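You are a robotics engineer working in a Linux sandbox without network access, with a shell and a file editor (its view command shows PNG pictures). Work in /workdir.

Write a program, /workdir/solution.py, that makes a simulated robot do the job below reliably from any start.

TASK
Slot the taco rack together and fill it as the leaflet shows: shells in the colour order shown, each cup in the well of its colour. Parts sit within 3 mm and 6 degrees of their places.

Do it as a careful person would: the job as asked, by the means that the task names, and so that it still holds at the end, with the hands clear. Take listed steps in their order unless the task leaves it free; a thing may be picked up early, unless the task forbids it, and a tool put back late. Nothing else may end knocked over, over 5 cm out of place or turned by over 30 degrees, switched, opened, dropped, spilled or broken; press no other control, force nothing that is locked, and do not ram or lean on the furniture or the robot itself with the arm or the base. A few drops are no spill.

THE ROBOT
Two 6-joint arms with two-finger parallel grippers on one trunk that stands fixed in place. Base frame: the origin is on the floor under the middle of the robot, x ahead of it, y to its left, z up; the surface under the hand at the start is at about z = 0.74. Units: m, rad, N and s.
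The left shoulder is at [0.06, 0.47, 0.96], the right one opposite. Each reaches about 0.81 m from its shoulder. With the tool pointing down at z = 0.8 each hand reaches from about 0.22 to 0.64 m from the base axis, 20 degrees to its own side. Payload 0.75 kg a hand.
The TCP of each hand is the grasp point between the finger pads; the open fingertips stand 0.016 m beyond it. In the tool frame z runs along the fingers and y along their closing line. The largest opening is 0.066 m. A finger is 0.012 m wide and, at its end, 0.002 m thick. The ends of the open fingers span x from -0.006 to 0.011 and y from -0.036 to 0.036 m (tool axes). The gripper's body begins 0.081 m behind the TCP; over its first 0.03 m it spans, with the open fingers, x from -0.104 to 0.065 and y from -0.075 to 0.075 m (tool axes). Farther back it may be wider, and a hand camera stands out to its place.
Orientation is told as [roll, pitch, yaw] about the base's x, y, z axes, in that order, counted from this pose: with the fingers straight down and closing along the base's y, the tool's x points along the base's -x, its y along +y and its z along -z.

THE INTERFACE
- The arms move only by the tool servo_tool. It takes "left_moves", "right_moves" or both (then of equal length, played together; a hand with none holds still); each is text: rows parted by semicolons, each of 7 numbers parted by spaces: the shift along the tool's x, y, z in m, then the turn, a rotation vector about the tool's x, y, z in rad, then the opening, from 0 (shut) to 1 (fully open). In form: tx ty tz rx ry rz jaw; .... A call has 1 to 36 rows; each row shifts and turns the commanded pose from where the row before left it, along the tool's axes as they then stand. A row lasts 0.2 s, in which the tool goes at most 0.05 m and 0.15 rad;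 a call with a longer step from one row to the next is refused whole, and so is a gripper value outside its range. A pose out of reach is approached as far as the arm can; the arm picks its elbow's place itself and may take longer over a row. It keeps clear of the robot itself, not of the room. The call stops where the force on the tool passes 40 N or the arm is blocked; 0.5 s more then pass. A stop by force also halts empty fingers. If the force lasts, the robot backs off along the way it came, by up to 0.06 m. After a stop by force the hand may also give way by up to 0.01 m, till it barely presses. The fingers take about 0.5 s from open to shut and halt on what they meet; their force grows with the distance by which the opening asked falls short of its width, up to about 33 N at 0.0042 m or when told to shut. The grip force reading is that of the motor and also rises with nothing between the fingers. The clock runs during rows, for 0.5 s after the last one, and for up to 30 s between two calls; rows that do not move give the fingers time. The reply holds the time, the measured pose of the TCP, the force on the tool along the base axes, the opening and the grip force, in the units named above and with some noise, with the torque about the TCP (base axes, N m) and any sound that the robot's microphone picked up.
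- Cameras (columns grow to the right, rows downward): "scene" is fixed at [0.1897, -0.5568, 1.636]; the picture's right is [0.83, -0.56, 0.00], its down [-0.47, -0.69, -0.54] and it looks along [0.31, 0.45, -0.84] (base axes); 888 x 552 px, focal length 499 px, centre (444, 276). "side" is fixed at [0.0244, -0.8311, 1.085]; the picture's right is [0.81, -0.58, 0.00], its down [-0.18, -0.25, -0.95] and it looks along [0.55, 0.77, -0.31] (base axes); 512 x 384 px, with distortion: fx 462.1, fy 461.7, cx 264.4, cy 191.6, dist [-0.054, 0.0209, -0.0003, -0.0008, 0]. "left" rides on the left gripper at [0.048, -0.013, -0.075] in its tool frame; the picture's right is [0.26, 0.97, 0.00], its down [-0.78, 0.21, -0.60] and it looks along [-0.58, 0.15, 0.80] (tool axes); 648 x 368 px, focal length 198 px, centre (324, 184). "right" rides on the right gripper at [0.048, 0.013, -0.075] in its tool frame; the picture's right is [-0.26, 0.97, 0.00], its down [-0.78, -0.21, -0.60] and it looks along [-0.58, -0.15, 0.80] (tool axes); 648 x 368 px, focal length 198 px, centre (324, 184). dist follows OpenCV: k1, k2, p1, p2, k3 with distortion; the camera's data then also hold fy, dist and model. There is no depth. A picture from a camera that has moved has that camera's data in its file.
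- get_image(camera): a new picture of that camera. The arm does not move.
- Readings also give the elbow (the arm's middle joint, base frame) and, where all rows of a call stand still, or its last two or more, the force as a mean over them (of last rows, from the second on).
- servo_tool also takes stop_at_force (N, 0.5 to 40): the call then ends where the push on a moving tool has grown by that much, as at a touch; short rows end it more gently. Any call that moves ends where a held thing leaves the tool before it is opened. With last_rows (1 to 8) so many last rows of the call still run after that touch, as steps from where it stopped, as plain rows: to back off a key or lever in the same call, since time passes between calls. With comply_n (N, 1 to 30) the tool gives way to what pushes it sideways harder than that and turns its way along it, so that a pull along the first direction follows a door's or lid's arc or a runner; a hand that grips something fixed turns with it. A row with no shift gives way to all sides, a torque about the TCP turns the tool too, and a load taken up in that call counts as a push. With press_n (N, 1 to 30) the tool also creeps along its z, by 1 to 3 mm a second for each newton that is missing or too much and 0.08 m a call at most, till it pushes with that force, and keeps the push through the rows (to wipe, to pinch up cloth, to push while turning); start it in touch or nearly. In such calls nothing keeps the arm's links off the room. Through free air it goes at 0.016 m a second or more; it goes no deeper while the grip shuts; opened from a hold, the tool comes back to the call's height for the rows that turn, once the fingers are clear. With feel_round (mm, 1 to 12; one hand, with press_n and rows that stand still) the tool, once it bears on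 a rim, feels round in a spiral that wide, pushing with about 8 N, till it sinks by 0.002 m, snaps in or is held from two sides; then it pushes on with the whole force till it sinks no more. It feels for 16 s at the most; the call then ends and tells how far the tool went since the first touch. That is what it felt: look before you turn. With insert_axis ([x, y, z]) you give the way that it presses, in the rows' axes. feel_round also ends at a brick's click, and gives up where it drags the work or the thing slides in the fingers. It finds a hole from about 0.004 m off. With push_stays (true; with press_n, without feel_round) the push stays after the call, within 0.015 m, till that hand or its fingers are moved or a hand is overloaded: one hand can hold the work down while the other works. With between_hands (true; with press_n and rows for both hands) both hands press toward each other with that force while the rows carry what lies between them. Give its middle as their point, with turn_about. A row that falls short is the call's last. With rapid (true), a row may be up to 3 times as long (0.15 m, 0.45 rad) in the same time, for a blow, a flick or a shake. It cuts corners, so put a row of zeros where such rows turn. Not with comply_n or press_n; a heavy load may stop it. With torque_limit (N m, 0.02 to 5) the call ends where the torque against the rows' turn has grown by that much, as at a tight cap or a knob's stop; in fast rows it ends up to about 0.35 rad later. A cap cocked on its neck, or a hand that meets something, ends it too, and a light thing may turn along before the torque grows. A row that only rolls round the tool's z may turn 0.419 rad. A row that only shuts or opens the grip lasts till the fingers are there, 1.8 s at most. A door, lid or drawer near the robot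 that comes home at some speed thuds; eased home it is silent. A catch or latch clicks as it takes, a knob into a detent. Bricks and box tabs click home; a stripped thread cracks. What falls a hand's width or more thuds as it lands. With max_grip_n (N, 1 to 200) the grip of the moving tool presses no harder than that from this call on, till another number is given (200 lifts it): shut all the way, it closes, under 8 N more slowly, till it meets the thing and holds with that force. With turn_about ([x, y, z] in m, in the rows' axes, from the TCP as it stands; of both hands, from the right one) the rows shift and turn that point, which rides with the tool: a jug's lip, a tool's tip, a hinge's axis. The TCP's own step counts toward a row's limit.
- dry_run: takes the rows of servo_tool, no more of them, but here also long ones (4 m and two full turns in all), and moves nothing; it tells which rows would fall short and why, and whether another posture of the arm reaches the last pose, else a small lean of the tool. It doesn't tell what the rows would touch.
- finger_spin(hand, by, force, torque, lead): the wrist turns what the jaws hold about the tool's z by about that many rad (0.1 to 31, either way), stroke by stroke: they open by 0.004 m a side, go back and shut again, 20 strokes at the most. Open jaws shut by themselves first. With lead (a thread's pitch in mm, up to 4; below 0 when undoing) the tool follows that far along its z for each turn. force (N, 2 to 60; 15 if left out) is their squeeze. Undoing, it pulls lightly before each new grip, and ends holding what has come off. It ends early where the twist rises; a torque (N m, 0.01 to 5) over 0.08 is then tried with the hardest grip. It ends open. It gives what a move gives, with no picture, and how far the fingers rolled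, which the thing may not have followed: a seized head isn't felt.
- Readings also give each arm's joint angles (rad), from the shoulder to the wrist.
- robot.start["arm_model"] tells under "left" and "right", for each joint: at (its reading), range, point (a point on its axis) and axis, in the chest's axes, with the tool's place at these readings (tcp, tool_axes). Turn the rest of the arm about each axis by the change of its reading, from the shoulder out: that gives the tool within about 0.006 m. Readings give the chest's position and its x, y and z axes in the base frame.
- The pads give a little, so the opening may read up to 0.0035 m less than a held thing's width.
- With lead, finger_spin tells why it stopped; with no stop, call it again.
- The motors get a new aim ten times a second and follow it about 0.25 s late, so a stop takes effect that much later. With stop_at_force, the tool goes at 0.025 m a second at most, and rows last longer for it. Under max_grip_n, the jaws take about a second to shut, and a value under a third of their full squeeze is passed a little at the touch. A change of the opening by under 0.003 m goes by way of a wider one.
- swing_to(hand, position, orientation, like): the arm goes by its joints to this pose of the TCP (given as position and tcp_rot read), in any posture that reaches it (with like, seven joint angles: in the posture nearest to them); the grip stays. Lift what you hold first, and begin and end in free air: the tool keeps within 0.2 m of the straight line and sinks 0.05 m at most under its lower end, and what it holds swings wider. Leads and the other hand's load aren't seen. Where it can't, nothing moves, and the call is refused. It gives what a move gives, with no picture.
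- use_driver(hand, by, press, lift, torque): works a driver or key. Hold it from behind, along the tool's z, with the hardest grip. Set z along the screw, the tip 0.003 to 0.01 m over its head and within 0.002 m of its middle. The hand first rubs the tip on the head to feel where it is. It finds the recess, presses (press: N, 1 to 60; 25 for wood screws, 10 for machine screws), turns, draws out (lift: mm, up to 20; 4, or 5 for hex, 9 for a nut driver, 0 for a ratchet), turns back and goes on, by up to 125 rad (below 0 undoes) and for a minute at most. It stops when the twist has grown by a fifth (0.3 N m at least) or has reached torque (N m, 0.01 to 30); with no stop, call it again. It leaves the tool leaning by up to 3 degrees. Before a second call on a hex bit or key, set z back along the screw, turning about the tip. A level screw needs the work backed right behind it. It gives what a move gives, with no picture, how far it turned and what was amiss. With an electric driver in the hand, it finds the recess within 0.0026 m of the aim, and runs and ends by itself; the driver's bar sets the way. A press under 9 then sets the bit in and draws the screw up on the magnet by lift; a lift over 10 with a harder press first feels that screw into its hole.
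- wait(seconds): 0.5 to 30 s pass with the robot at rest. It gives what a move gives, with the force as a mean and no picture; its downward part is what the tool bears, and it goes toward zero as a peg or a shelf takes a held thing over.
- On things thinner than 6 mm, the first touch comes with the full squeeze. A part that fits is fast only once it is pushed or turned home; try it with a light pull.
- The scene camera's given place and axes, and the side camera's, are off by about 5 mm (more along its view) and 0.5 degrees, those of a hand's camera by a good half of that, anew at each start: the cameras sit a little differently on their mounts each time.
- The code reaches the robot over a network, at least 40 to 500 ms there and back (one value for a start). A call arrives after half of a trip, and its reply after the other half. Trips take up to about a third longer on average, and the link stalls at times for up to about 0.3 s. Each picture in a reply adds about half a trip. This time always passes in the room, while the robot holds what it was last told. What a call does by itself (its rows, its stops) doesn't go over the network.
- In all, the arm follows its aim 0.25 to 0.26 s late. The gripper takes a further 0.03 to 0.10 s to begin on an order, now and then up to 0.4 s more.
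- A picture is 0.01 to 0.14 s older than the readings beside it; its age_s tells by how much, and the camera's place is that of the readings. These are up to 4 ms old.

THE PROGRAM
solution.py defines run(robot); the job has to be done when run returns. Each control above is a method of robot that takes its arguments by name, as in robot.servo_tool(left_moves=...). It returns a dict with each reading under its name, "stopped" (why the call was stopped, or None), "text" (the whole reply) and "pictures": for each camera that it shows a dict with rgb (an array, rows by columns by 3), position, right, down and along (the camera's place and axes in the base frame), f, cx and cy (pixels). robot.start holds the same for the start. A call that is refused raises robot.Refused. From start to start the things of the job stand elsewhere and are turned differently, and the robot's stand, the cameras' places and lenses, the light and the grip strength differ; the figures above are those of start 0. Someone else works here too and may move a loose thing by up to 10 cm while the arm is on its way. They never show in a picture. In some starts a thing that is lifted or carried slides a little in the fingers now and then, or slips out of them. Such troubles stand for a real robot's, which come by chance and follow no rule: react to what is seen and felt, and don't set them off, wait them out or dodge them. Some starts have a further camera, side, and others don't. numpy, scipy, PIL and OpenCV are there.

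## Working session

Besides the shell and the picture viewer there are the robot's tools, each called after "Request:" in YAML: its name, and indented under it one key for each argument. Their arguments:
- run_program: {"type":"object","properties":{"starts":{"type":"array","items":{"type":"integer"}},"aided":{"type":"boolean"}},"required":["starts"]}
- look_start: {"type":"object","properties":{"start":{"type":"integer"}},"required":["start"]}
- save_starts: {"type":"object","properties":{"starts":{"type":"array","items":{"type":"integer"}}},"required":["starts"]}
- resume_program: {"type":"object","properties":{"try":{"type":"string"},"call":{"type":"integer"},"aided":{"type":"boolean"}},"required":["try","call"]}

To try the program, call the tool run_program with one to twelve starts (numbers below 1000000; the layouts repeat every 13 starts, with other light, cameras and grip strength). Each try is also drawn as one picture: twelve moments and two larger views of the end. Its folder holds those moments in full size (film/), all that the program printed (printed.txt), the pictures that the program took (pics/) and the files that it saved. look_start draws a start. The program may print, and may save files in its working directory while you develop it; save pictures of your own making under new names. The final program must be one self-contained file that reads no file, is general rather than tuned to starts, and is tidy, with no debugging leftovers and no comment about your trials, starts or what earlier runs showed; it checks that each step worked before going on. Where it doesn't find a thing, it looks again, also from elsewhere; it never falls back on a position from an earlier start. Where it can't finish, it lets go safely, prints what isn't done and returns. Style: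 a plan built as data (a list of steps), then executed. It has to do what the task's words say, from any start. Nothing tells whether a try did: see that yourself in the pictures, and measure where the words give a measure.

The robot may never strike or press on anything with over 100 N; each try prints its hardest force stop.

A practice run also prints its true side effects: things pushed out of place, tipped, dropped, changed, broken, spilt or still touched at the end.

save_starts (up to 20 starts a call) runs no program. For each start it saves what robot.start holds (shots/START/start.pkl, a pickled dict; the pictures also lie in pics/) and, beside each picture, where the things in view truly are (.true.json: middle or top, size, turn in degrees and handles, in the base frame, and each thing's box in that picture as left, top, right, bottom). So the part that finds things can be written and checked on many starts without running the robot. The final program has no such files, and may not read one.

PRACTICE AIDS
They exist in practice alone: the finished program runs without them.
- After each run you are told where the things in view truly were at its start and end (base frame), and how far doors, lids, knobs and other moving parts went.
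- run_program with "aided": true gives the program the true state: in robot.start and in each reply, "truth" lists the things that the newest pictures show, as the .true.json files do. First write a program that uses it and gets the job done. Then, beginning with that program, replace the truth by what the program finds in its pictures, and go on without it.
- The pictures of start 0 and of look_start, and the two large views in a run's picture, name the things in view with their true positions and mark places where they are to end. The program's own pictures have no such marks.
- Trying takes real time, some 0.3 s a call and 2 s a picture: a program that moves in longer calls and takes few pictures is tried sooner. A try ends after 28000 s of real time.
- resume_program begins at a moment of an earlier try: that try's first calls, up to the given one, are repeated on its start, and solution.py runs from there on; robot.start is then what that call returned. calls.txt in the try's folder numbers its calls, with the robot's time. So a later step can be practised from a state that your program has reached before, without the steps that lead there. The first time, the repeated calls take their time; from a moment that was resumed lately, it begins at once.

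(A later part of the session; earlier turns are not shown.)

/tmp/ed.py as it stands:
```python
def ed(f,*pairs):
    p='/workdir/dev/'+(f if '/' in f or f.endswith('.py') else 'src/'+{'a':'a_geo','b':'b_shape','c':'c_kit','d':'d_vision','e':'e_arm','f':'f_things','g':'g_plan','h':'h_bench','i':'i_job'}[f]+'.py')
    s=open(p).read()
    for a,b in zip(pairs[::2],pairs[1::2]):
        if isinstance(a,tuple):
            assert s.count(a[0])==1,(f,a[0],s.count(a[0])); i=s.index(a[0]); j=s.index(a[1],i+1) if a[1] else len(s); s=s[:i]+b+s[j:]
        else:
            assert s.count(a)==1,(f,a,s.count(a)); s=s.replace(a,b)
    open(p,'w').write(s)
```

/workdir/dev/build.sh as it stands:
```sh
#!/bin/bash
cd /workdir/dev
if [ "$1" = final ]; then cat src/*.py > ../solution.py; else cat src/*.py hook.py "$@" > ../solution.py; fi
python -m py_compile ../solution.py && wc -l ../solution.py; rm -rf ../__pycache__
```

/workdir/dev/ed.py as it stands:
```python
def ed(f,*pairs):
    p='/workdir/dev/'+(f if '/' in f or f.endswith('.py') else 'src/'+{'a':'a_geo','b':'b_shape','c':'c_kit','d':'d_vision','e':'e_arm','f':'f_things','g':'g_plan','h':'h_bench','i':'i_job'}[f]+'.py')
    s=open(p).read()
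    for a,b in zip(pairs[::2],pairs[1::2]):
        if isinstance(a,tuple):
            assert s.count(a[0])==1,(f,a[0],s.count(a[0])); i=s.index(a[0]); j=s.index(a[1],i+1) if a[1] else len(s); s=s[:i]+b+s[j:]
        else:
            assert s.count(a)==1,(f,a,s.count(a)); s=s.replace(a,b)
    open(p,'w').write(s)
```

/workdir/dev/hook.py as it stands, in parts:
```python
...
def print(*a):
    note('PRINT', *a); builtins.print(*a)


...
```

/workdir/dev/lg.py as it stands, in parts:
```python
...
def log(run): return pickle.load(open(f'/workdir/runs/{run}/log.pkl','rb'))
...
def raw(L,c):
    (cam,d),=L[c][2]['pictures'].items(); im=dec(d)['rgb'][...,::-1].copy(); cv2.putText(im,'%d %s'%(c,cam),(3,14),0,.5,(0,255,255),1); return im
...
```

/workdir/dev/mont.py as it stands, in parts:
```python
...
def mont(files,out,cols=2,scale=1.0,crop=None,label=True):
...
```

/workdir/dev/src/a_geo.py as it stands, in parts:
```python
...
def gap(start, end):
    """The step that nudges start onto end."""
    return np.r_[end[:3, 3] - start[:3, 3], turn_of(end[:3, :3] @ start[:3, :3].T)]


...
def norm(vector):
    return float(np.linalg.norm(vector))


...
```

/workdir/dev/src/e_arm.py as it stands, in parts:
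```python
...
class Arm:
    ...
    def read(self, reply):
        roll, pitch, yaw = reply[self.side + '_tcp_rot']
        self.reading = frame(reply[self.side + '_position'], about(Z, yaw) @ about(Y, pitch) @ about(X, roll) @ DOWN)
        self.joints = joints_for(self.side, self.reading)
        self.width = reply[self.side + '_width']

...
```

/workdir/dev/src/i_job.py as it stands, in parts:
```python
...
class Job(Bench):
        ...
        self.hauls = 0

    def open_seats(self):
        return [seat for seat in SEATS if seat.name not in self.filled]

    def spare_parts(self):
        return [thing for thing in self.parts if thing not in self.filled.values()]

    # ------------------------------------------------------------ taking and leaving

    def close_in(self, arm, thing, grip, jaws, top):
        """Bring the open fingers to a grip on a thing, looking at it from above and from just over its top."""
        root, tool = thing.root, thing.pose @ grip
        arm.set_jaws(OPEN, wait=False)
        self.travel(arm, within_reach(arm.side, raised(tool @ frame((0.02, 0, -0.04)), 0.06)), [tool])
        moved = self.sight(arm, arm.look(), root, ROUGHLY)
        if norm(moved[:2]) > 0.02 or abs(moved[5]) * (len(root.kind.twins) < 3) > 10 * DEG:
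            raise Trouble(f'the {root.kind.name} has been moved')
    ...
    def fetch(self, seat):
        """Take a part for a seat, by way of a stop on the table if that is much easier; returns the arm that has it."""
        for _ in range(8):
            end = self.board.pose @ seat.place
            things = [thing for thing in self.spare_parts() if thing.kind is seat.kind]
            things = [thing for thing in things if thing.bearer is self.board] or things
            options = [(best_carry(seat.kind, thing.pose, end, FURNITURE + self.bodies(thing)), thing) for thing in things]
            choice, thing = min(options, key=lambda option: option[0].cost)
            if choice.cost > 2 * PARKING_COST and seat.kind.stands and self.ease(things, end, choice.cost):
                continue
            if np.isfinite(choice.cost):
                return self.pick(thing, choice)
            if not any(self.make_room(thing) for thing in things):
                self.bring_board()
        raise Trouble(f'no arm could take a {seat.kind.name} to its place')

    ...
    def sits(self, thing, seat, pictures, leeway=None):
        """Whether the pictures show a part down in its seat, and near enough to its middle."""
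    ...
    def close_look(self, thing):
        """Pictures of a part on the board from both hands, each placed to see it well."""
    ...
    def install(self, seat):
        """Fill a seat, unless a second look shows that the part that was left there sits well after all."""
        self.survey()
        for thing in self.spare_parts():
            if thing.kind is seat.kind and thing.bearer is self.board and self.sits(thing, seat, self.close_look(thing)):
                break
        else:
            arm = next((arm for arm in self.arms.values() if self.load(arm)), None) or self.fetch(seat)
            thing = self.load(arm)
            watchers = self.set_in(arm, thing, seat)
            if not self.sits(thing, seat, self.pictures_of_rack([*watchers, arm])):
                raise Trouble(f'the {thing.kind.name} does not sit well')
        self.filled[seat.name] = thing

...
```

```bash
cd /workdir/dev; cat > e1.py <<'E'
exec(open('/workdir/dev/ed.py').read())
ed('i','''    # ------------------------------------------------------------ taking and leaving
''','''    def left_in(self, seat):
        """The parts that were let go in a seat but are not known to sit well."""
        return [thing for thing in self.spare_parts()
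                if thing.kind is seat.kind and thing.bearer is self.board and norm(gap(thing.place, seat.place)[:2]) < 0.03]

    # ------------------------------------------------------------ taking and leaving
''','''            things = [thing for thing in self.spare_parts() if thing.kind is seat.kind]
            things = [thing for thing in things if thing.bearer is self.board] or things
''','''            things = self.left_in(seat) or [thing for thing in self.spare_parts() if thing.kind is seat.kind]
''','''        for thing in self.spare_parts():
            if thing.kind is seat.kind and thing.bearer is self.board and self.sits(thing, seat, self.close_look(thing)):''','''        for thing in self.left_in(seat):
            if self.sits(thing, seat, self.close_look(thing)):''')
E
python e1.py; export OMP_NUM_THREADS=1 OPENBLAS_NUM_THREADS=1; tail -20 mock.py | cut -c1-220; (timeout 560 python mock.py 7 > /tmp/m7 2>&1 &  sleep 3; timeout 555 python mock.py 4 > /tmp/m4 2>&1; wait); tail -n 12 /tmp/m7 /tmp/m4 | cut -c1-200
```

```text
        d['rgb']=cv2.resize(im,(W,H),interpolation=cv2.INTER_AREA); s.clock+=.3
        truth=[dict(name=TRUE_NAME.get(t.kind.name,t.kind.name),centre=carry(t.pose,t.kind.middle),tilt=round(lean_of(t.pose)/DEG),yaw=yaw_of(t.pose)/DEG-(90 if t.kind.name in('cross foot','holder') or 'shell' in t.kind.
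        cv2.imwrite(f'/tmp/mock_{camera}.png',d['rgb'][...,::-1])
        return {'stopped':None,'text':'','pictures':{camera:d},'truth':truth}
from scipy.spatial import Delaunay
for sh in(FOOT,RAIL):
    n0=sh.fans[0]; o=np.vstack([sh.triangles[0,:2],sh.triangles[:n0,2]])[:,[0,2]]; T=o[Delaunay(o).simplices]
    T=[t for t in T if cv2.pointPolygonTest(np.float32(o*1e3),tuple(map(float,t.mean(0)*1e3)),False)>0]
    sh.outline2=[np.insert(t,1,y,1) for t in T for y in(-PLATE/2,PLATE/2)]+list(sh.triangles[2*n0:])
_tug=Job.tug
def tug(job,thing,side,tg):
    real=min(job.robot.robot.things,key=lambda t:norm(t.pose[:3,3]-thing.pose[:3,3])); ci=job.close_in
    def close(*a): ci(*a); real.place=level(thing.pose@tg[2]@inverse(thing.pose)@real.pose); del job.close_in
    job.close_in=close; _tug(job,thing,side,tg)
Job.tug=tug
find_mount=lambda side,*a:(drawn_mount(side),1.)
if __name__=='__main__':
    for n in map(int,sys.argv[1:]):
        NOTES.clear(); CALLS[0]=0; LOG.clear(); VIEWS.clear(); m=Mock(n); builtins.print('== mock',n); run(m); builtins.print('pictures',m.np)
        open(f'/tmp/mock_{n}.txt','w').write('\n'.join(NOTES)+'\n')
==> /tmp/m7 <==
== mock 7
The taco rack is built and filled.
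[371 620s] wall 175 cpu 173
pictures 172

==> /tmp/m4 <==
== mock 4
The taco rack is built and filled.
[425 723s] wall 178 cpu 177
pictures 181
```

```bash
cd /workdir/dev; ./build.sh
```

```text
2202 ../solution.py
```

Request:
run_program:
  starts: [130,131,132,133,134,135,136,137,138,139,140,141]
  aided: true

```text
start 130: the program ran to its end; ended at 1822 s after 765 calls; force stops 0; side effects: none; picture: runs/025_start130/film.png
truly, at the start (base frame, m): taco board middle [0.577, -0.037, 0.749], turned -100.0 degrees; cross foot middle [0.532, 0.226, 0.767], turned -101.0 degrees; notched rail middle [0.545, 0.294, 0.768], turned -11.0 degrees; cross foot middle [0.525, 0.191, 0.767], turned -101.0 degrees; notched rail middle [0.539, 0.26, 0.768], turned -11.0 degrees; taco shell middle [0.74, -0.412, 0.771], turned 66.0 degrees; taco shell middle [0.711, -0.298, 0.771], turned -123.0 degrees; taco shell middle [0.464, -0.314, 0.771], turned 74.0 degrees; taco shell middle [0.547, -0.44, 0.771], turned 125.0 degrees; guacamole cup middle [0.349, -0.451, 0.76], turned -95.0 degrees; salsa cup middle [0.358, -0.17, 0.76], turned -60.0 degrees; slotted holder middle [0.535, 0.243, 0.751], turned -101.0 degrees
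truly, at the end (base frame, m): taco board middle [0.361, 0.027, 0.749], turned -120.0 degrees; cross foot middle [0.323, -0.041, 0.772], turned -120.0 degrees; notched rail middle [0.405, 0.042, 0.78], turned -120.0 degrees; cross foot middle [0.436, 0.155, 0.772], turned -120.0 degrees; notched rail middle [0.354, 0.072, 0.78], turned -120.0 degrees; taco shell middle [0.365, 0.037, 0.803], turned -119.0 degrees; taco shell middle [0.344, -0.009, 0.803], turned 61.0 degrees; taco shell middle [0.415, 0.123, 0.803], turned 59.0 degrees; taco shell middle [0.391, 0.079, 0.803], turned -120.0 degrees; guacamole cup middle [0.267, -0.066, 0.771], turned 116.0 degrees; salsa cup middle [0.326, -0.101, 0.771], turned -164.0 degrees; slotted holder middle [0.536, 0.248, 0.751], turned -100.0 degrees; crank middle [0.38, 0.768, 0.795], turned -90.0 degrees; turntable middle [0.525, -0.615, 0.759], turned -90.0 degrees
set in a yellow shell in bay 1: the yellow shell would not go in
set in a purple shell in bay 4: the purple shell does not sit well
set in the green cup: the green cup does not sit well
look the rack over: no arm could take a yellow shell to its place
look the rack over: no arm could take a yellow shell to its place
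look the rack over: no arm could take a yellow shell to its place
look the rack over: no arm could take a yellow shell to its place
look the rack over: no arm could take a yellow shell to its place
look the rack over: no arm could take a yellow shell to its place
Not done: look the rack over; take the hands away
[765 1821s] wall 2798 cpu 430

start 131: the program ran to its end; ended at 434 s after 156 calls; force stops 0; side effects: none; picture: runs/025_start131/film.png
truly, at the start (base frame, m): taco board middle [0.622, -0.109, 0.749], turned -90.0 degrees; cross foot middle [0.571, 0.163, 0.767], turned -95.0 degrees; notched rail middle [0.577, 0.233, 0.768], turned -5.0 degrees; cross foot middle [0.568, 0.128, 0.767], turned -95.0 degrees; notched rail middle [0.574, 0.198, 0.768], turned -5.0 degrees; taco shell middle [0.678, -0.427, 0.771], turned 87.0 degrees; taco shell middle [0.433, -0.491, 0.771], turned -112.0 degrees; taco shell middle [0.292, -0.117, 0.771], turned -160.0 degrees; taco shell middle [0.41, -0.331, 0.771], turned -169.0 degrees; guacamole cup middle [0.572, -0.34, 0.76], turned -62.0 degrees; salsa cup middle [0.467, 0.027, 0.76], turned -112.0 degrees; slotted holder middle [0.572, 0.181, 0.751], turned -95.0 degrees
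truly, at the end (base frame, m): taco board middle [0.623, -0.109, 0.749], turned -90.0 degrees; cross foot middle [0.571, 0.163, 0.767], turned -95.0 degrees; notched rail middle [0.577, 0.233, 0.768], turned -5.0 degrees; cross foot middle [0.568, 0.128, 0.767], turned -95.0 degrees; notched rail middle [0.574, 0.198, 0.768], turned -5.0 degrees; taco shell middle [0.678, -0.427, 0.771], turned 87.0 degrees; taco shell middle [0.433, -0.491, 0.771], turned -112.0 degrees; taco shell middle [0.24, 0.072, 0.771], turned 164.0 degrees; taco shell middle [0.36, -0.37, 0.771], turned 104.0 degrees; guacamole cup middle [0.572, -0.34, 0.76], turned -62.0 degrees; salsa cup middle [0.305, -0.291, 0.76], turned -171.0 degrees; crank middle [0.38, 0.718, 0.795], turned -90.0 degrees; crank holder middle [0.36, 0.745, 0.786], turned -90.0 degrees
bring the board within reach: the fingers met something on the way to the board
bring the board within reach: the fingers met something on the way to the board
bring the board within reach: the fingers met something on the way to the board
bring the board within reach: the fingers met something on the way to the board
bring the board within reach: the fingers met something on the way to the board
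bring the board within reach: the fingers met something on the way to the board
Not done: bring the board within reach; set in the outer cross foot; set in the inner cross foot; set in the first rail; set in the second rail; set in a yellow shell in bay 1; set in a yellow shell in bay 3; set in a purple shell in bay 2; set in a purple shell in bay 4; set in the red cup; set in the green cup; look the rack over; take the hands away
[156 434s] wall 817 cpu 127

start 132: the program ran to its end; ended at 1252 s after 508 calls; force stops 0; side effects: taco shell1 broken; picture: runs/025_start132/film.png
truly, at the start (base frame, m): taco board middle [0.634, -0.09, 0.749], turned -91.0 degrees; cross foot middle [0.58, 0.207, 0.767], turned -102.0 degrees; notched rail middle [0.595, 0.275, 0.768], turned -12.0 degrees; cross foot middle [0.572, 0.173, 0.767], turned -102.0 degrees; notched rail middle [0.587, 0.241, 0.768], turned -12.0 degrees; taco shell middle [0.7, -0.462, 0.771], turned -66.0 degrees; taco shell middle [0.634, -0.345, 0.771], turned -102.0 degrees; taco shell middle [0.477, -0.293, 0.771], turned 37.0 degrees; taco shell middle [0.492, -0.453, 0.771], turned 37.0 degrees; guacamole cup middle [0.46, 0.053, 0.76], turned -24.0 degrees; salsa cup middle [0.479, -0.097, 0.76], turned -12.0 degrees; slotted holder middle [0.583, 0.224, 0.751], turned -102.0 degrees
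truly, at the end (base frame, m): taco board middle [0.335, -0.004, 0.749], turned -111.0 degrees; cross foot middle [0.39, 0.134, 0.772], turned -111.0 degrees; notched rail middle [0.321, 0.04, 0.78], turned -111.0 degrees; cross foot middle [0.308, -0.076, 0.772], turned -111.0 degrees; notched rail middle [0.377, 0.018, 0.78], turned -111.0 degrees; taco shell middle [0.339, 0.006, 0.803], turned -111.0 degrees; taco shell middle [-1.451, 10.449, -59.969], turned -15.0 degrees; taco shell middle [0.375, 0.1, 0.803], turned -112.0 degrees; taco shell middle [0.492, -0.453, 0.771], turned 37.0 degrees; guacamole cup middle [0.387, 0.235, 0.76], turned -4.0 degrees; salsa cup middle [0.341, -0.241, 0.76], turned -56.0 degrees; crank middle [0.43, 0.718, 0.795], turned -90.0 degrees
bring the board within reach: the green cup has been moved
bring the board within reach: the right arm stopped: out of reach
bring the board within reach: the board has been moved
set in a purple shell in bay 2: the purple shell is not in the fingers
set in a purple shell in bay 2: not found: purple shell
set in a purple shell in bay 2: not found: purple shell
set in a purple shell in bay 2: not found: purple shell
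set in a purple shell in bay 2: not found: purple shell
set in a purple shell in bay 2: not found: purple shell
Not done: set in a purple shell in bay 2; set in a purple shell in bay 4; set in the red cup; set in the green cup; look the rack over; take the hands away
[508 1252s] wall 1890 cpu 199

start 133: the program ran to its end; ended at 999 s after 446 calls; force stops 0; side effects: none; picture: runs/025_start133/film.png
truly, at the start (base frame, m): taco board middle [0.593, -0.04, 0.749], turned -99.0 degrees; cross foot middle [0.534, 0.221, 0.767], turned -65.0 degrees; notched rail middle [0.505, 0.284, 0.768], turned 25.0 degrees; cross foot middle [0.549, 0.189, 0.767], turned -65.0 degrees; notched rail middle [0.519, 0.252, 0.768], turned 25.0 degrees; taco shell middle [0.789, -0.425, 0.771], turned 135.0 degrees; taco shell middle [0.733, -0.286, 0.771], turned -83.0 degrees; taco shell middle [0.535, -0.291, 0.771], turned -86.0 degrees; taco shell middle [0.428, -0.403, 0.771], turned 66.0 degrees; guacamole cup middle [0.363, -0.121, 0.76], turned -16.0 degrees; salsa cup middle [0.416, 0.005, 0.76], turned 52.0 degrees; carousel foot middle [0.505, -0.86, 0.779], turned -90.0 degrees; turntable middle [0.525, -0.615, 0.759], turned -90.0 degrees; slotted holder middle [0.527, 0.237, 0.751], turned -65.0 degrees; salsa pot middle [0.445, -1.0, 0.766], turned 0.0 degrees; bearing ring middle [0.66, -0.745, 0.745], turned 0.0 degrees
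truly, at the end (base frame, m): taco board middle [0.388, -0.018, 0.749], turned -108.0 degrees; cross foot middle [0.365, -0.091, 0.772], turned -109.0 degrees; notched rail middle [0.429, 0.007, 0.78], turned -108.0 degrees; cross foot middle [0.436, 0.124, 0.772], turned -109.0 degrees; notched rail middle [0.371, 0.026, 0.78], turned -108.0 degrees; taco shell middle [0.772, -0.378, 0.771], turned 94.0 degrees; taco shell middle [0.249, 0.168, 0.771], turned 14.0 degrees; taco shell middle [0.425, 0.088, 0.803], turned 71.0 degrees; taco shell middle [0.428, -0.403, 0.771], turned 66.0 degrees; guacamole cup middle [0.362, -0.281, 0.76], turned -61.0 degrees; salsa cup middle [0.238, 0.021, 0.76], turned -22.0 degrees; slotted holder middle [0.523, 0.243, 0.751], turned -65.0 degrees; turntable middle [0.525, -0.615, 0.759], turned -90.0 degrees
set in the outer cross foot: the cross foot does not sit well
set in a yellow shell in bay 3: no arm could take a yellow shell to its place
set in a yellow shell in bay 3: no arm could take a yellow shell to its place
set in a yellow shell in bay 3: no arm could take a yellow shell to its place
set in a yellow shell in bay 3: no arm could take a yellow shell to its place
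set in a yellow shell in bay 3: no arm could take a yellow shell to its place
set in a yellow shell in bay 3: no arm could take a yellow shell to its place
Not done: set in a yellow shell in bay 3; set in a purple shell in bay 2; set in a purple shell in bay 4; set in the red cup; set in the green cup; look the rack over; take the hands away
[446 999s] wall 2185 cpu 433

start 134: the program ran to its end; ended at 1071 s after 540 calls; force stops 0; side effects: none; picture: runs/025_start134/film.png
truly, at the start (base frame, m): taco board middle [0.594, -0.055, 0.749], turned 85.0 degrees; cross foot middle [0.457, 0.241, 0.767], turned -110.0 degrees; notched rail middle [0.481, 0.307, 0.768], turned -20.0 degrees; cross foot middle [0.446, 0.208, 0.767], turned -110.0 degrees; notched rail middle [0.469, 0.274, 0.768], turned -20.0 degrees; taco shell middle [0.401, -0.274, 0.771], turned -179.0 degrees; taco shell middle [0.645, -0.378, 0.771], turned -108.0 degrees; taco shell middle [0.328, -0.058, 0.771], turned -169.0 degrees; taco shell middle [0.599, -0.285, 0.771], turned -86.0 degrees; guacamole cup middle [0.442, 0.106, 0.76], turned 164.0 degrees; salsa cup middle [0.439, -0.103, 0.76], turned -33.0 degrees; slotted holder middle [0.463, 0.258, 0.751], turned -110.0 degrees
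truly, at the end (base frame, m): taco board middle [0.39, 0.048, 0.749], turned 16.0 degrees; cross foot middle [0.463, 0.069, 0.772], turned -164.0 degrees; notched rail middle [0.346, 0.068, 0.78], turned 16.0 degrees; cross foot middle [0.245, 0.008, 0.772], turned -164.0 degrees; notched rail middle [0.362, 0.009, 0.78], turned 16.0 degrees; taco shell middle [0.281, 0.018, 0.803], turned -165.0 degrees; taco shell middle [0.427, 0.06, 0.803], turned 15.0 degrees; taco shell middle [0.377, 0.046, 0.803], turned -166.0 degrees; taco shell middle [0.33, 0.032, 0.803], turned 15.0 degrees; guacamole cup middle [0.482, 0.409, 0.76], turned -165.0 degrees; salsa cup middle [0.504, 0.116, 0.771], turned 102.0 degrees; slotted holder middle [0.463, 0.259, 0.751], turned -110.0 degrees; turntable middle [0.525, -0.615, 0.759], turned -90.0 degrees; crank middle [0.38, 0.768, 0.795], turned -90.0 degrees
set in the green cup: no arm could take a green cup to its place
set in the green cup: no arm could take a green cup to its place
set in the green cup: no arm could take a green cup to its place
set in the green cup: no arm could take a green cup to its place
set in the green cup: no arm could take a green cup to its place
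set in the green cup: no arm could take a green cup to its place
Not done: set in the green cup; look the rack over; take the hands away
[540 1071s] wall 2159 cpu 316

start 135: the program ran to its end; ended at 1914 s after 996 calls; force stops 0; side effects: none; picture: runs/025_start135/film.png
truly, at the start (base frame, m): taco board middle [0.543, -0.087, 0.749], turned -77.0 degrees; cross foot middle [0.551, 0.184, 0.767], turned -89.0 degrees; notched rail middle [0.55, 0.254, 0.768], turned 1.0 degrees; cross foot middle [0.552, 0.149, 0.767], turned -89.0 degrees; notched rail middle [0.551, 0.219, 0.768], turned 1.0 degrees; taco shell middle [0.688, -0.524, 0.771], turned 176.0 degrees; taco shell middle [0.728, -0.364, 0.771], turned -96.0 degrees; taco shell middle [0.578, -0.451, 0.771], turned -109.0 degrees; taco shell middle [0.394, -0.393, 0.771], turned 38.0 degrees; guacamole cup middle [0.332, -0.16, 0.76], turned -108.0 degrees; salsa cup middle [0.353, -0.068, 0.76], turned -55.0 degrees; slotted holder middle [0.551, 0.202, 0.751], turned -89.0 degrees; turntable middle [0.525, -0.665, 0.759], turned -90.0 degrees; carousel foot middle [0.505, -0.91, 0.779], turned -90.0 degrees; salsa pot middle [0.445, -1.05, 0.766], turned 0.0 degrees
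truly, at the end (base frame, m): taco board middle [0.362, 0.09, 0.749], turned -57.0 degrees; cross foot middle [0.28, 0.214, 0.772], turned -56.0 degrees; notched rail middle [0.367, 0.136, 0.78], turned -57.0 degrees; cross foot middle [0.404, 0.025, 0.772], turned -56.0 degrees; notched rail middle [0.317, 0.103, 0.78], turned -57.0 degrees; taco shell middle [0.688, -0.524, 0.771], turned 176.0 degrees; taco shell middle [0.728, -0.364, 0.771], turned -96.0 degrees; taco shell middle [0.241, -0.174, 0.771], turned 30.0 degrees; taco shell middle [0.394, -0.393, 0.771], turned 38.0 degrees; guacamole cup middle [0.332, -0.16, 0.76], turned -108.0 degrees; salsa cup middle [0.289, -0.073, 0.76], turned -55.0 degrees; crank middle [0.38, 0.718, 0.795], turned -90.0 degrees; crank holder middle [0.36, 0.745, 0.786], turned -90.0 degrees
set in a yellow shell in bay 1: no arm could take a yellow shell to its place
set in a yellow shell in bay 1: no arm could take a yellow shell to its place
set in a yellow shell in bay 1: no arm could take a yellow shell to its place
set in a yellow shell in bay 1: no arm could take a yellow shell to its place
set in a yellow shell in bay 1: no arm could take a yellow shell to its place
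set in a yellow shell in bay 1: no arm could take a yellow shell to its place
Not done: set in a yellow shell in bay 1; set in a yellow shell in bay 3; set in a purple shell in bay 2; set in a purple shell in bay 4; set in the red cup; set in the green cup; look the rack over; take the hands away
[996 1914s] wall 2598 cpu 330

start 136: the program ran to its end; ended at 1622 s after 774 calls; force stops 0; side effects: none; picture: runs/025_start136/film.png
truly, at the start (base frame, m): taco board middle [0.527, -0.012, 0.749], turned -89.0 degrees; cross foot middle [0.553, 0.345, 0.767], turned -90.0 degrees; notched rail middle [0.552, 0.415, 0.768], turned 0.0 degrees; cross foot middle [0.553, 0.31, 0.767], turned -90.0 degrees; notched rail middle [0.552, 0.38, 0.768], turned 0.0 degrees; taco shell middle [0.54, -0.362, 0.771], turned 83.0 degrees; taco shell middle [0.714, -0.289, 0.771], turned 3.0 degrees; taco shell middle [0.516, -0.245, 0.771], turned -91.0 degrees; taco shell middle [0.326, -0.121, 0.771], turned 71.0 degrees; guacamole cup middle [0.365, 0.043, 0.76], turned 114.0 degrees; salsa cup middle [0.396, 0.277, 0.76], turned 75.0 degrees; slotted holder middle [0.553, 0.362, 0.751], turned -90.0 degrees
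truly, at the end (base frame, m): taco board middle [0.406, 0.1, 0.749], turned -138.0 degrees; cross foot middle [0.349, 0.049, 0.772], turned -138.0 degrees; notched rail middle [0.452, 0.104, 0.78], turned 42.0 degrees; cross foot middle [0.516, 0.201, 0.772], turned -138.0 degrees; notched rail middle [0.412, 0.147, 0.78], turned 42.0 degrees; taco shell middle [0.579, -0.352, 0.771], turned 68.0 degrees; taco shell middle [0.714, -0.289, 0.771], turned 3.0 degrees; taco shell middle [0.611, -0.238, 0.771], turned -126.0 degrees; taco shell middle [0.326, -0.121, 0.771], turned 71.0 degrees; guacamole cup middle [0.263, 0.155, 0.76], turned -20.0 degrees; salsa cup middle [0.396, 0.277, 0.76], turned 75.0 degrees; turntable middle [0.525, -0.515, 0.759], turned -90.0 degrees; slotted holder middle [0.552, 0.363, 0.751], turned -90.0 degrees
set in the outer cross foot: the cross foot does not sit well
set in a yellow shell in bay 1: no arm could take a yellow shell to its place
set in a yellow shell in bay 1: no arm could take a yellow shell to its place
set in a yellow shell in bay 1: no arm could take a yellow shell to its place
set in a yellow shell in bay 1: no arm could take a yellow shell to its place
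set in a yellow shell in bay 1: no arm could take a yellow shell to its place
set in a yellow shell in bay 1: no arm could take a yellow shell to its place
Not done: set in a yellow shell in bay 1; set in a yellow shell in bay 3; set in a purple shell in bay 2; set in a purple shell in bay 4; set in the red cup; set in the green cup; look the rack over; take the hands away
[774 1622s] wall 2427 cpu 338

start 137: the program ran to its end; ended at 888 s after 418 calls; force stops 0; side effects: none; picture: runs/025_start137/film.png
truly, at the start (base frame, m): taco board middle [0.43, 0.017, 0.749], turned 6.0 degrees; cross foot middle [0.433, 0.231, 0.767], turned -78.0 degrees; notched rail middle [0.418, 0.299, 0.768], turned 12.0 degrees; cross foot middle [0.44, 0.196, 0.767], turned -78.0 degrees; notched rail middle [0.425, 0.265, 0.768], turned 12.0 degrees; taco shell middle [0.628, -0.449, 0.771], turned 63.0 degrees; taco shell middle [0.673, -0.29, 0.771], turned 87.0 degrees; taco shell middle [0.502, -0.281, 0.771], turned 92.0 degrees; taco shell middle [0.426, -0.408, 0.771], turned -123.0 degrees; guacamole cup middle [0.497, -0.199, 0.76], turned -17.0 degrees; salsa cup middle [0.339, -0.226, 0.76], turned 157.0 degrees; slotted holder middle [0.429, 0.248, 0.751], turned -78.0 degrees
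truly, at the end (base frame, m): taco board middle [0.39, -0.015, 0.749], turned -14.0 degrees; cross foot middle [0.464, -0.033, 0.772], turned 166.0 degrees; notched rail middle [0.362, 0.024, 0.78], turned -14.0 degrees; cross foot middle [0.245, 0.021, 0.772], turned 166.0 degrees; notched rail middle [0.347, -0.035, 0.78], turned -14.0 degrees; taco shell middle [0.378, -0.011, 0.803], turned 166.0 degrees; taco shell middle [0.427, -0.025, 0.803], turned 166.0 degrees; taco shell middle [0.282, 0.014, 0.803], turned 166.0 degrees; taco shell middle [0.33, -0.001, 0.803], turned -15.0 degrees; guacamole cup middle [0.497, -0.199, 0.76], turned -17.0 degrees; salsa cup middle [0.339, -0.226, 0.76], turned 157.0 degrees; slotted holder middle [0.428, 0.251, 0.751], turned -78.0 degrees; turntable middle [0.525, -0.615, 0.759], turned -90.0 degrees; crank middle [0.38, 0.768, 0.795], turned -90.0 degrees
set in a yellow shell in bay 3: the yellow shell does not sit well
set in the red cup: no arm could take a red cup to its place
set in the red cup: no arm could take a red cup to its place
set in the red cup: no arm could take a red cup to its place
set in the red cup: no arm could take a red cup to its place
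set in the red cup: no arm could take a red cup to its place
set in the red cup: no arm could take a red cup to its place
Not done: set in the red cup; set in the green cup; look the rack over; take the hands away
[418 888s] wall 1859 cpu 325

start 138: the program ran to its end; ended at 383 s after 140 calls; force stops 0; side effects: none; picture: runs/025_start138/film.png
truly, at the start (base frame, m): taco board middle [0.583, -0.089, 0.749], turned -98.0 degrees; cross foot middle [0.518, 0.205, 0.767], turned -58.0 degrees; notched rail middle [0.481, 0.265, 0.768], turned 32.0 degrees; cross foot middle [0.536, 0.176, 0.767], turned -58.0 degrees; notched rail middle [0.499, 0.235, 0.768], turned 32.0 degrees; taco shell middle [0.671, -0.513, 0.771], turned 10.0 degrees; taco shell middle [0.669, -0.351, 0.771], turned 87.0 degrees; taco shell middle [0.475, -0.349, 0.771], turned -93.0 degrees; taco shell middle [0.318, -0.392, 0.771], turned 15.0 degrees; guacamole cup middle [0.415, -0.26, 0.76], turned 62.0 degrees; salsa cup middle [0.384, -0.04, 0.76], turned 123.0 degrees; slotted holder middle [0.509, 0.22, 0.751], turned -58.0 degrees
truly, at the end (base frame, m): taco board middle [0.583, -0.089, 0.749], turned -98.0 degrees; cross foot middle [0.518, 0.205, 0.767], turned -58.0 degrees; notched rail middle [0.481, 0.265, 0.768], turned 32.0 degrees; cross foot middle [0.536, 0.176, 0.767], turned -58.0 degrees; notched rail middle [0.499, 0.235, 0.768], turned 32.0 degrees; taco shell middle [0.671, -0.513, 0.771], turned 10.0 degrees; taco shell middle [0.669, -0.351, 0.771], turned 87.0 degrees; taco shell middle [0.475, -0.349, 0.771], turned -93.0 degrees; taco shell middle [0.318, -0.392, 0.771], turned 15.0 degrees; guacamole cup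 middle [0.272, -0.246, 0.76], turned 107.0 degrees; salsa cup middle [0.25, 0.049, 0.76], turned -116.0 degrees; crank middle [0.38, 0.718, 0.795], turned -90.0 degrees; slotted holder middle [0.509, 0.22, 0.751], turned -58.0 degrees; crank holder middle [0.36, 0.745, 0.786], turned -90.0 degrees
bring the board within reach: the fingers met something on the way to the board
bring the board within reach: the fingers met something on the way to the board
bring the board within reach: the fingers met something on the way to the board
bring the board within reach: the fingers met something on the way to the board
bring the board within reach: the fingers met something on the way to the board
bring the board within reach: the fingers met something on the way to the board
Not done: bring the board within reach; set in the outer cross foot; set in the inner cross foot; set in the first rail; set in the second rail; set in a yellow shell in bay 1; set in a yellow shell in bay 3; set in a purple shell in bay 2; set in a purple shell in bay 4; set in the red cup; set in the green cup; look the rack over; take the hands away
[140 383s] wall 759 cpu 125

start 139: the program ran to its end; ended at 1480 s after 656 calls; force stops 0; side effects: none; picture: runs/025_start139/film.png
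truly, at the start (base frame, m): taco board middle [0.59, -0.06, 0.749], turned -82.0 degrees; cross foot middle [0.504, 0.257, 0.767], turned -107.0 degrees; notched rail middle [0.524, 0.324, 0.768], turned -17.0 degrees; cross foot middle [0.494, 0.223, 0.767], turned -107.0 degrees; notched rail middle [0.514, 0.29, 0.768], turned -17.0 degrees; taco shell middle [0.702, -0.399, 0.771], turned -67.0 degrees; taco shell middle [0.626, -0.293, 0.771], turned -94.0 degrees; taco shell middle [0.317, -0.073, 0.771], turned 7.0 degrees; taco shell middle [0.454, -0.424, 0.771], turned 71.0 degrees; guacamole cup middle [0.436, -0.245, 0.76], turned 70.0 degrees; salsa cup middle [0.435, 0.127, 0.76], turned 74.0 degrees; slotted holder middle [0.509, 0.273, 0.751], turned -107.0 degrees
truly, at the end (base frame, m): taco board middle [0.387, 0.109, 0.749], turned -40.0 degrees; cross foot middle [0.446, 0.059, 0.772], turned 140.0 degrees; notched rail middle [0.378, 0.155, 0.78], turned -40.0 degrees; cross foot middle [0.273, 0.204, 0.772], turned 140.0 degrees; notched rail middle [0.339, 0.109, 0.78], turned -40.0 degrees; taco shell middle [0.38, 0.116, 0.803], turned -41.0 degrees; taco shell middle [0.417, 0.085, 0.803], turned 140.0 degrees; taco shell middle [0.302, 0.18, 0.803], turned -40.0 degrees; taco shell middle [0.342, 0.149, 0.803], turned 140.0 degrees; guacamole cup middle [0.462, 0.0, 0.771], turned 60.0 degrees; salsa cup middle [0.508, 0.052, 0.771], turned 10.0 degrees; slotted holder middle [0.509, 0.274, 0.751], turned -106.0 degrees; crank middle [0.38, 0.768, 0.795], turned -90.0 degrees; turntable middle [0.525, -0.615, 0.759], turned -90.0 degrees
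set in the inner cross foot: the cross foot does not sit well
set in the second rail: the notched rail does not sit well
set in a yellow shell in bay 1: the yellow shell does not sit well
set in the red cup: the left arm stopped: stopped in row 7 (left hand): the held thing left the tool; the commanded pose is now the measured one
The taco rack is built and filled.
[656 1479s] wall 2353 cpu 259

start 140: the program ran to its end; ended at 1269 s after 589 calls; force stops 0; side effects: none; picture: runs/025_start140/film.png
truly, at the start (base frame, m): taco board middle [0.548, -0.047, 0.749], turned -92.0 degrees; cross foot middle [0.439, 0.242, 0.767], turned -63.0 degrees; notched rail middle [0.407, 0.305, 0.768], turned 27.0 degrees; cross foot middle [0.455, 0.211, 0.767], turned -63.0 degrees; notched rail middle [0.423, 0.274, 0.768], turned 27.0 degrees; taco shell middle [0.589, -0.429, 0.771], turned -169.0 degrees; taco shell middle [0.684, -0.307, 0.771], turned 89.0 degrees; taco shell middle [0.349, -0.391, 0.771], turned -169.0 degrees; taco shell middle [0.348, -0.198, 0.771], turned 68.0 degrees; guacamole cup middle [0.446, -0.34, 0.76], turned 2.0 degrees; salsa cup middle [0.395, -0.007, 0.76], turned -53.0 degrees; slotted holder middle [0.431, 0.258, 0.751], turned -63.0 degrees
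truly, at the end (base frame, m): taco board middle [0.336, -0.002, 0.749], turned -113.0 degrees; cross foot middle [0.307, -0.073, 0.772], turned -113.0 degrees; notched rail middle [0.379, 0.02, 0.78], turned -113.0 degrees; cross foot middle [0.394, 0.136, 0.772], turned -113.0 degrees; notched rail middle [0.323, 0.043, 0.78], turned -113.0 degrees; taco shell middle [0.38, 0.101, 0.803], turned 68.0 degrees; taco shell middle [0.32, -0.037, 0.803], turned 68.0 degrees; taco shell middle [0.341, 0.009, 0.803], turned 68.0 degrees; taco shell middle [0.361, 0.056, 0.803], turned -113.0 degrees; guacamole cup middle [0.255, -0.106, 0.771], turned 40.0 degrees; salsa cup middle [0.32, -0.133, 0.771], turned 31.0 degrees; slotted holder middle [0.427, 0.264, 0.751], turned -62.0 degrees; turntable middle [0.525, -0.615, 0.759], turned -90.0 degrees
set in the first rail: the notched rail does not sit well
look the rack over: no arm could take a purple shell to its place
look the rack over: no arm could take a purple shell to its place
The taco rack is built and filled.
[589 1269s] wall 2190 cpu 290

start 141: the program ran to its end; ended at 400 s after 81 calls; force stops 0; side effects: none; picture: runs/025_start141/film.png
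truly, at the start (base frame, m): taco board middle [0.6, 0.082, 0.749], turned -70.0 degrees; cross foot middle [0.502, 0.351, 0.767], turned -92.0 degrees; notched rail middle [0.505, 0.421, 0.768], turned -2.0 degrees; cross foot middle [0.501, 0.316, 0.767], turned -92.0 degrees; notched rail middle [0.504, 0.386, 0.768], turned -2.0 degrees; taco shell middle [0.605, -0.277, 0.771], turned -36.0 degrees; taco shell middle [0.63, -0.158, 0.771], turned -98.0 degrees; taco shell middle [0.324, -0.04, 0.771], turned -106.0 degrees; taco shell middle [0.436, -0.298, 0.771], turned 55.0 degrees; guacamole cup middle [0.365, 0.103, 0.76], turned -130.0 degrees; salsa cup middle [0.511, -0.152, 0.76], turned -11.0 degrees
truly, at the end (base frame, m): taco board middle [0.6, 0.082, 0.749], turned -70.0 degrees; cross foot middle [0.502, 0.352, 0.767], turned -92.0 degrees; notched rail middle [0.505, 0.422, 0.768], turned -2.0 degrees; cross foot middle [0.55, 0.222, 0.772], turned -70.0 degrees; notched rail middle [0.503, 0.386, 0.768], turned -2.0 degrees; taco shell middle [0.605, -0.277, 0.771], turned -36.0 degrees; taco shell middle [0.63, -0.158, 0.771], turned -98.0 degrees; taco shell middle [0.324, -0.04, 0.771], turned -106.0 degrees; taco shell middle [0.436, -0.298, 0.771], turned 55.0 degrees; guacamole cup middle [0.365, 0.103, 0.76], turned -130.0 degrees; salsa cup middle [0.511, -0.152, 0.76], turned -11.0 degrees; slotted holder middle [0.503, 0.369, 0.751], turned -92.0 degrees; turntable middle [0.575, -0.465, 0.759], turned -90.0 degrees
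set in the inner cross foot: no arm could take a cross foot to its place
set in the inner cross foot: no arm could take a cross foot to its place
set in the inner cross foot: no arm could take a cross foot to its place
set in the inner cross foot: no arm could take a cross foot to its place
set in the inner cross foot: no arm could take a cross foot to its place
set in the inner cross foot: no arm could take a cross foot to its place
Not done: set in the inner cross foot; set in the first rail; set in the second rail; set in a yellow shell in bay 1; set in a yellow shell in bay 3; set in a purple shell in bay 2; set in a purple shell in bay 4; set in the red cup; set in the green cup; look the rack over; take the hands away
[81 400s] wall 2202 cpu 1042
```

```bash
cd /workdir/runs; ls 025_start139 | head -20; ls 025_start139/film | head -30 | tr '\n' ' '; cat 025_start139/film/*.json 2>/dev/null | head -c 600; echo; grep -n -B7 -m2 "fingers met" 025_start131/notes.txt | cut -c1-200; grep -n -B6 -m1 "fingers met" 025_start138/notes.txt | cut -c1-200
```

```text
calls.txt
checks.pkl
film
film.png
log.pkl
notes.txt
pics
printed.txt
solution.py
views.pkl
00_0s.png 01_60s.png 02_121s.png 03_171s.png 04_245s.png 05_358s.png 06_556s.png 07_774s.png 08_963s.png 09_1128s.png 10_1294s.png 11_1480s.png 
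49-[69 230s]   shut 54.60 [-1.5 -0.2 -1.8][-0.6 -0.   0.6]
50-[71 232s]   meas red cup 1 sup 0.53 d [ 8.2 -0.6 -1.9][ 1.  -7.6  0.2]  T[ 7  0 -5] y-0 t1 B T[-3  5  0] y1 t0
51-[71 232s] put down red cup [ 31.5 -29.5]
52-[73 240s] let go
53-[80 254s]   fit r board merit 0.84 sup 0.92 360 [-2.4  0.6 -3.3][-0.4  0.2 -0.3] T[-4  3 -3] y0 t0
54-[82 257s]   fit r board merit 0.80 sup 0.89 435 [-0.2  0.3 -3.2][-0.3  0.1 -0. ] T[-4  3 -3] y0 t0
55-[85 264s]   settle r 3 [-0.4 -1.2 -0.8][-0.1  0.2  0.3] bias [1.5 1.6 5.5][ 0.3 -0.4  0.1]
56:[87 267s] PRINT bring the board within reach: the fingers met something on the way to the board
57-[89 272s] RECOVERED
58-[89 272s] haul (32.4, array([33.5, -5.5]), -110, 'right', (0.038, np.float64(1.0)), 14, [])
59-[91 279s]   fit r board merit 0.84 sup 0.92 364 [ 0.2 -0.2 -3.1][-0.4  0.2 -0. ] T[-4  3 -3] y0 t0
60-[93 282s]   fit r board merit 0.80 sup 0.89 433 [-0.3  0.1 -3.7][-0.3  0.2  0.1] T[-4  2 -4] y0 t0
61-[95 287s]   settle r 2 [-0.8 -0.2 -0.6][-0.   0.1 -0. ] bias [0.5 1.4 3.7][ 0.2 -0.2 -0.1]
62:[97 290s] PRINT bring the board within reach: the fingers met something on the way to the board
58-[73 236s]   meas green cup 1 sup 0.43 d [-1.5 -0.  -2.2][0.1 2.9 0. ]  T[ 0  9 -1] y0 t0 B T[-1 -4  0] y-0 t0
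59-[73 236s] put down green cup [ 26.5 -24.5]
60-[75 242s] let go
61-[83 257s]   fit r board merit 0.70 sup 0.66 205 [-3.5 -6.2 -1.7][-0.1  0.2 -0.1] T[ 6 -6 -2] y-1 t0
62-[85 260s]   fit r board merit 0.64 sup 0.56 179 [-0.6  0.3 -3.3][-0.3  0.2  0.3] T[ 5 -7 -3] y-0 t0
63-[86 263s]   settle r 1 [-0.8 -0.1 -0. ][ 0.1 -0.1 -0.1] bias [0.4 0.7 1.7][ 0.  -0.1 -0.1]
64:[88 266s] PRINT bring the board within reach: the fingers met something on the way to the board
```

```bash
cd /workdir/runs; grep -n -B16 -A4 -m1 "is not in the fingers" 025_start132/notes.txt | cut -c1-200; grep -h "SOUND\|STOPPED" 025_*/notes.txt | cut -c1-160 | sed 's/^\[[^]]*\]//' | sort | uniq -c
```

```text
257-[396 934s]   settle r 3 [-0.8  0.6 -0.8][ 0.1  0.1 -0. ] bias [-0.4  1.2  0.9][-0.  -0.  -0.2]
258-[398 938s]   shut 31.90 [-2.9 -0.4 -3.9][-0.5  0.7 -0.1]
259-[400 941s]   meas purple shell 1 sup 0.75 d [ 0.3 -0.5  1.2][-0.5  0.2  0.5]  T[-1 -8 -3] y0 t3 B T[2 4 0] y-0 t0
260-[400 941s] put down purple shell [24.  10.5]
261-[404 961s] let go
262-[408 968s] pick purple shell left cost 0.32 grip 0 [23.9 10.2]
263-[411 982s]   fit l purple shell merit 0.84 sup 0.90 103 [-0.9  0.8  0.1][ 0.   0.  -0.2] T[-1 -4  0] y-0 t0
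264-[413 984s]   fit l purple shell merit 0.84 sup 0.88 124 [-0.5  0.4  0.2][ 0.   0.  -0.1] T[-1 -4  0] y-0 t0
265-[414 988s]   settle l 1 [0.1 0.6 0.4][-0.1 -0.1 -0.1] bias [1.3 0.1 2.6][-0.3 -0.1 -0.1]
266-[416 992s]   shut 32.50 [-0.2  2.2  1.2][-0.   0.1 -0.3]
267-[417 994s] SOUND heard: crash
268-[418 994s]   meas purple shell 1 sup 0.43 d [13.2  3.8  1.7][  2.4 -15.5  11.3]  T[  14 -136    8] y-73 t0 B T[2 4 0] y-0 t0
269-[418 994s] SET_IN
270-[421 1008s] watch True range 0.30 [-20.  -17.9  13.9]
271-[423 1008s]   meas purple shell 2 sup 0.00 d [0. 0. 0.][0. 0. 0.] seat [-1.2 -0.2 51. ][ -1.3 -15.3 -11.4] T[ 0 46 52] y-12 t0 B T[3 5 1] y-0 t0
272-[424 1008s]   meas purple shell 1 sup 0.00 d [0. 0. 0.][0. 0. 0.] seat [-1.2 -0.2 51. ][ -1.3 -15.3 -11.4] T[ 0 46 52] y-12 t0 B T[3 5 1] y-0 t0
273:[424 1008s] PRINT set in a purple shell in bay 2: the purple shell is not in the fingers
274-[426 1014s]   meas purple shell 1 sup 0.00 d [0. 0. 0.][0. 0. 0.] seat [-1.1 -0.8 74.6][ -1.7 -15.6 -11.5] T[ 7 46 75] y-12 t0 B T[3 5 1] y-0 t0
275-[426 1014s] RECOVERED
276-[429 1027s]   cand purple shell 0.21 [ 52 -51] T[-61   2  -1] y-4 t0
277-[432 1036s]   cand purple shell 
      1  SOUND heard: crash
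      1  STOPPED stopped in row 7 (left hand): the held thing left the tool; the commanded pose is now the measured one
```

```bash
cd /workdir/dev; cat > t1.py <<'E'
exec(open('/workdir/dev/lg.py').read())
L=log('025_start132')
for c in (414,415,416,417):
    n,k,r=L[c]; print(c,len(list(k.values())[0].split(';')),r['clock'],r['left_position'],r['left_tcp_rot'],r['left_force'],r['left_width'],r['left_finger_force'])
print(L[417][2]['text'][-300:])
mont([raw(L,413),raw(L,418)],'/workdir/dev/v/a.png',2)
import re
for run in sorted(glob.glob('/workdir/runs/025_*')):
    L=log(run.split('/')[-1]); out=[]
    for l in open(run+'/notes.txt'):
        m=re.match(r'\[(\d+) .*shut (3[123]\.\d)',l)
        if m:
            c=int(m[1]); s=list(L[c][1])[0][:-6]; out.append('%.1f/%.1f>%.1f/%.1f'%(L[c][2][s+'_width']*1e3,L[c][2][s+'_finger_force'],L[c+1][2][s+'_width']*1e3,L[c+1][2][s+'_finger_force']))
    print(run[-3:],' '.join(out))
E
python t1.py
```

```text
414 7 987.5 [0.2388, 0.1076, 0.826] [0.03, 0.051, -1.89] [0.5, -0.3, 1.6] 0.0445 0.0
415 9 990.2 [0.2383, 0.1089, 0.7843] [0.026, 0.052, -1.897] [0.3, 0.6, 1.4] 0.0445 0.0
416 2 991.7 [0.2375, 0.109, 0.7834] [0.023, 0.049, -1.899] [-0.2, -0.5, 2.3] 0.0325 0.0
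417 9 994.4 [0.2397, 0.1084, 0.8376] [0.03, 0.058, -1.897] [0.5, -0.5, -2.3] 0.0317 0.0
ce: 0.2
right_joint angles: [0.312, -0.641, 0.0, 2.335, -0.003, 1.433, 0.33]
right_elbow: [-0.0651, -0.5101, 1.2361]
left joints allow a turn about the tool's z of: [2.269, -3.665]
chest position: [-0.0001, -0.0002, 0.9601]
chest axes: [[1.0, 0.0, 0.0], [0.0, 1.0, 0.0], [0.0, 0.0, 1.0]]
heard: crash
130 32.0/0.1>32.1/0.4 32.0/0.0>32.0/0.7 32.0/0.1>32.0/0.5 32.0/0.1>32.1/0.0 32.0/0.1>32.1/0.5 32.0/0.1>32.1/0.0 32.0/0.1>32.0/0.2 32.0/0.2>32.0/0.1
131 32.0/0.2>32.0/0.0 32.0/0.1>32.0/0.4
132 31.9/0.2>31.9/0.2 32.5/0.1>32.8/0.1 31.9/0.2>32.1/0.1 31.9/0.0>32.1/0.0 32.5/0.0>31.7/0.0
133 32.0/0.1>32.0/0.3 32.0/0.1>32.0/0.3 31.7/0.0>31.7/0.0 32.0/0.0>32.0/0.0
134 32.0/0.0>32.0/0.1 32.0/0.0>32.0/0.3 32.0/0.1>32.0/0.2 32.0/0.2>32.0/0.1 32.0/0.1>32.0/0.2
135 31.9/0.0>31.9/0.0 31.9/0.0>31.9/0.2 31.9/0.0>31.9/0.2 31.9/0.1>31.9/0.6 31.9/0.1>31.9/0.1 31.9/0.0>31.9/0.4 31.9/0.0>31.9/0.2 31.9/0.0>31.9/0.3 31.9/0.1>31.9/0.6 31.9/0.0>31.9/0.7 31.9/0.1>31.9/0.0 31.9/0.0>31.9/0.1 31.9/0.0>31.9/0.3 31.9/0.0>31.9/0.4 31.9/0.1>31.9/0.2 31.9/0.0>31.9/0.4 31.9/0.1>31.9/0.1 31.9/0.0>31.9/0.1 31.9/0.0>31.9/0.0 31.9/0.0>31.9/0.2 31.9/0.0>31.9/0.6 31.9/0.0>31.9/0.1 31.9/0.1>31.9/0.3 31.9/0.1>31.9/0.3 31.9/0.1>31.9/0.3 31.9/0.1>31.9/0.3 31.9/0.1>31.9/0.1 31.9/0.1>31.9/0.0 31.9/0.1>31.9/0.1 31.9/0.0>31.9/0.1 31.9/0.0>31.9/0.2 31.9/0.1>31.9/0.4 31.9/0.1>31.9/0.1 31.9/0.0>31.9/0.4 31.9/0.1>32.1/0.2 31.9/0.0>31.9/0.5 31.9/0.0>31.9/0.5 31.9/0.0>31.9/0.1 31.9/0.1>31.9/0.3 31.9/0.1>31.9/0.2 31.9/0.1>31.9/0.2 31.9/0.1>32.1/0.2 31.9/0.1>31.9/0.1 31.9/0.0>31.9/0.3 31.9/0.1>31.9/0.4 31.9/0.0>31.9/0.0 31.9/0.1>31.9/0.3 31.9/0.1>31.9/0.4
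136 
137 31.9/0.0>31.9/0.1 31.9/0.1>31.9/0.4 31.9/0.0>31.9/0.1 31.9/0.1>31.9/0.5
138 
139 32.0/0.0>32.0/0.6 32.0/0.1>32.0/0.1 32.0/0.0>32.0/0.2 32.0/0.1>32.0/0.3 32.0/0.1>32.0/0.3 32.0/0.0>32.0/0.4
140 32.1/0.0>32.1/0.0 32.1/0.2>32.1/0.3 32.1/0.1>32.1/0.3 32.1/0.0>32.1/0.4 32.1/0.1>32.1/0.2 32.1/0.1>32.1/0.0
141 
```

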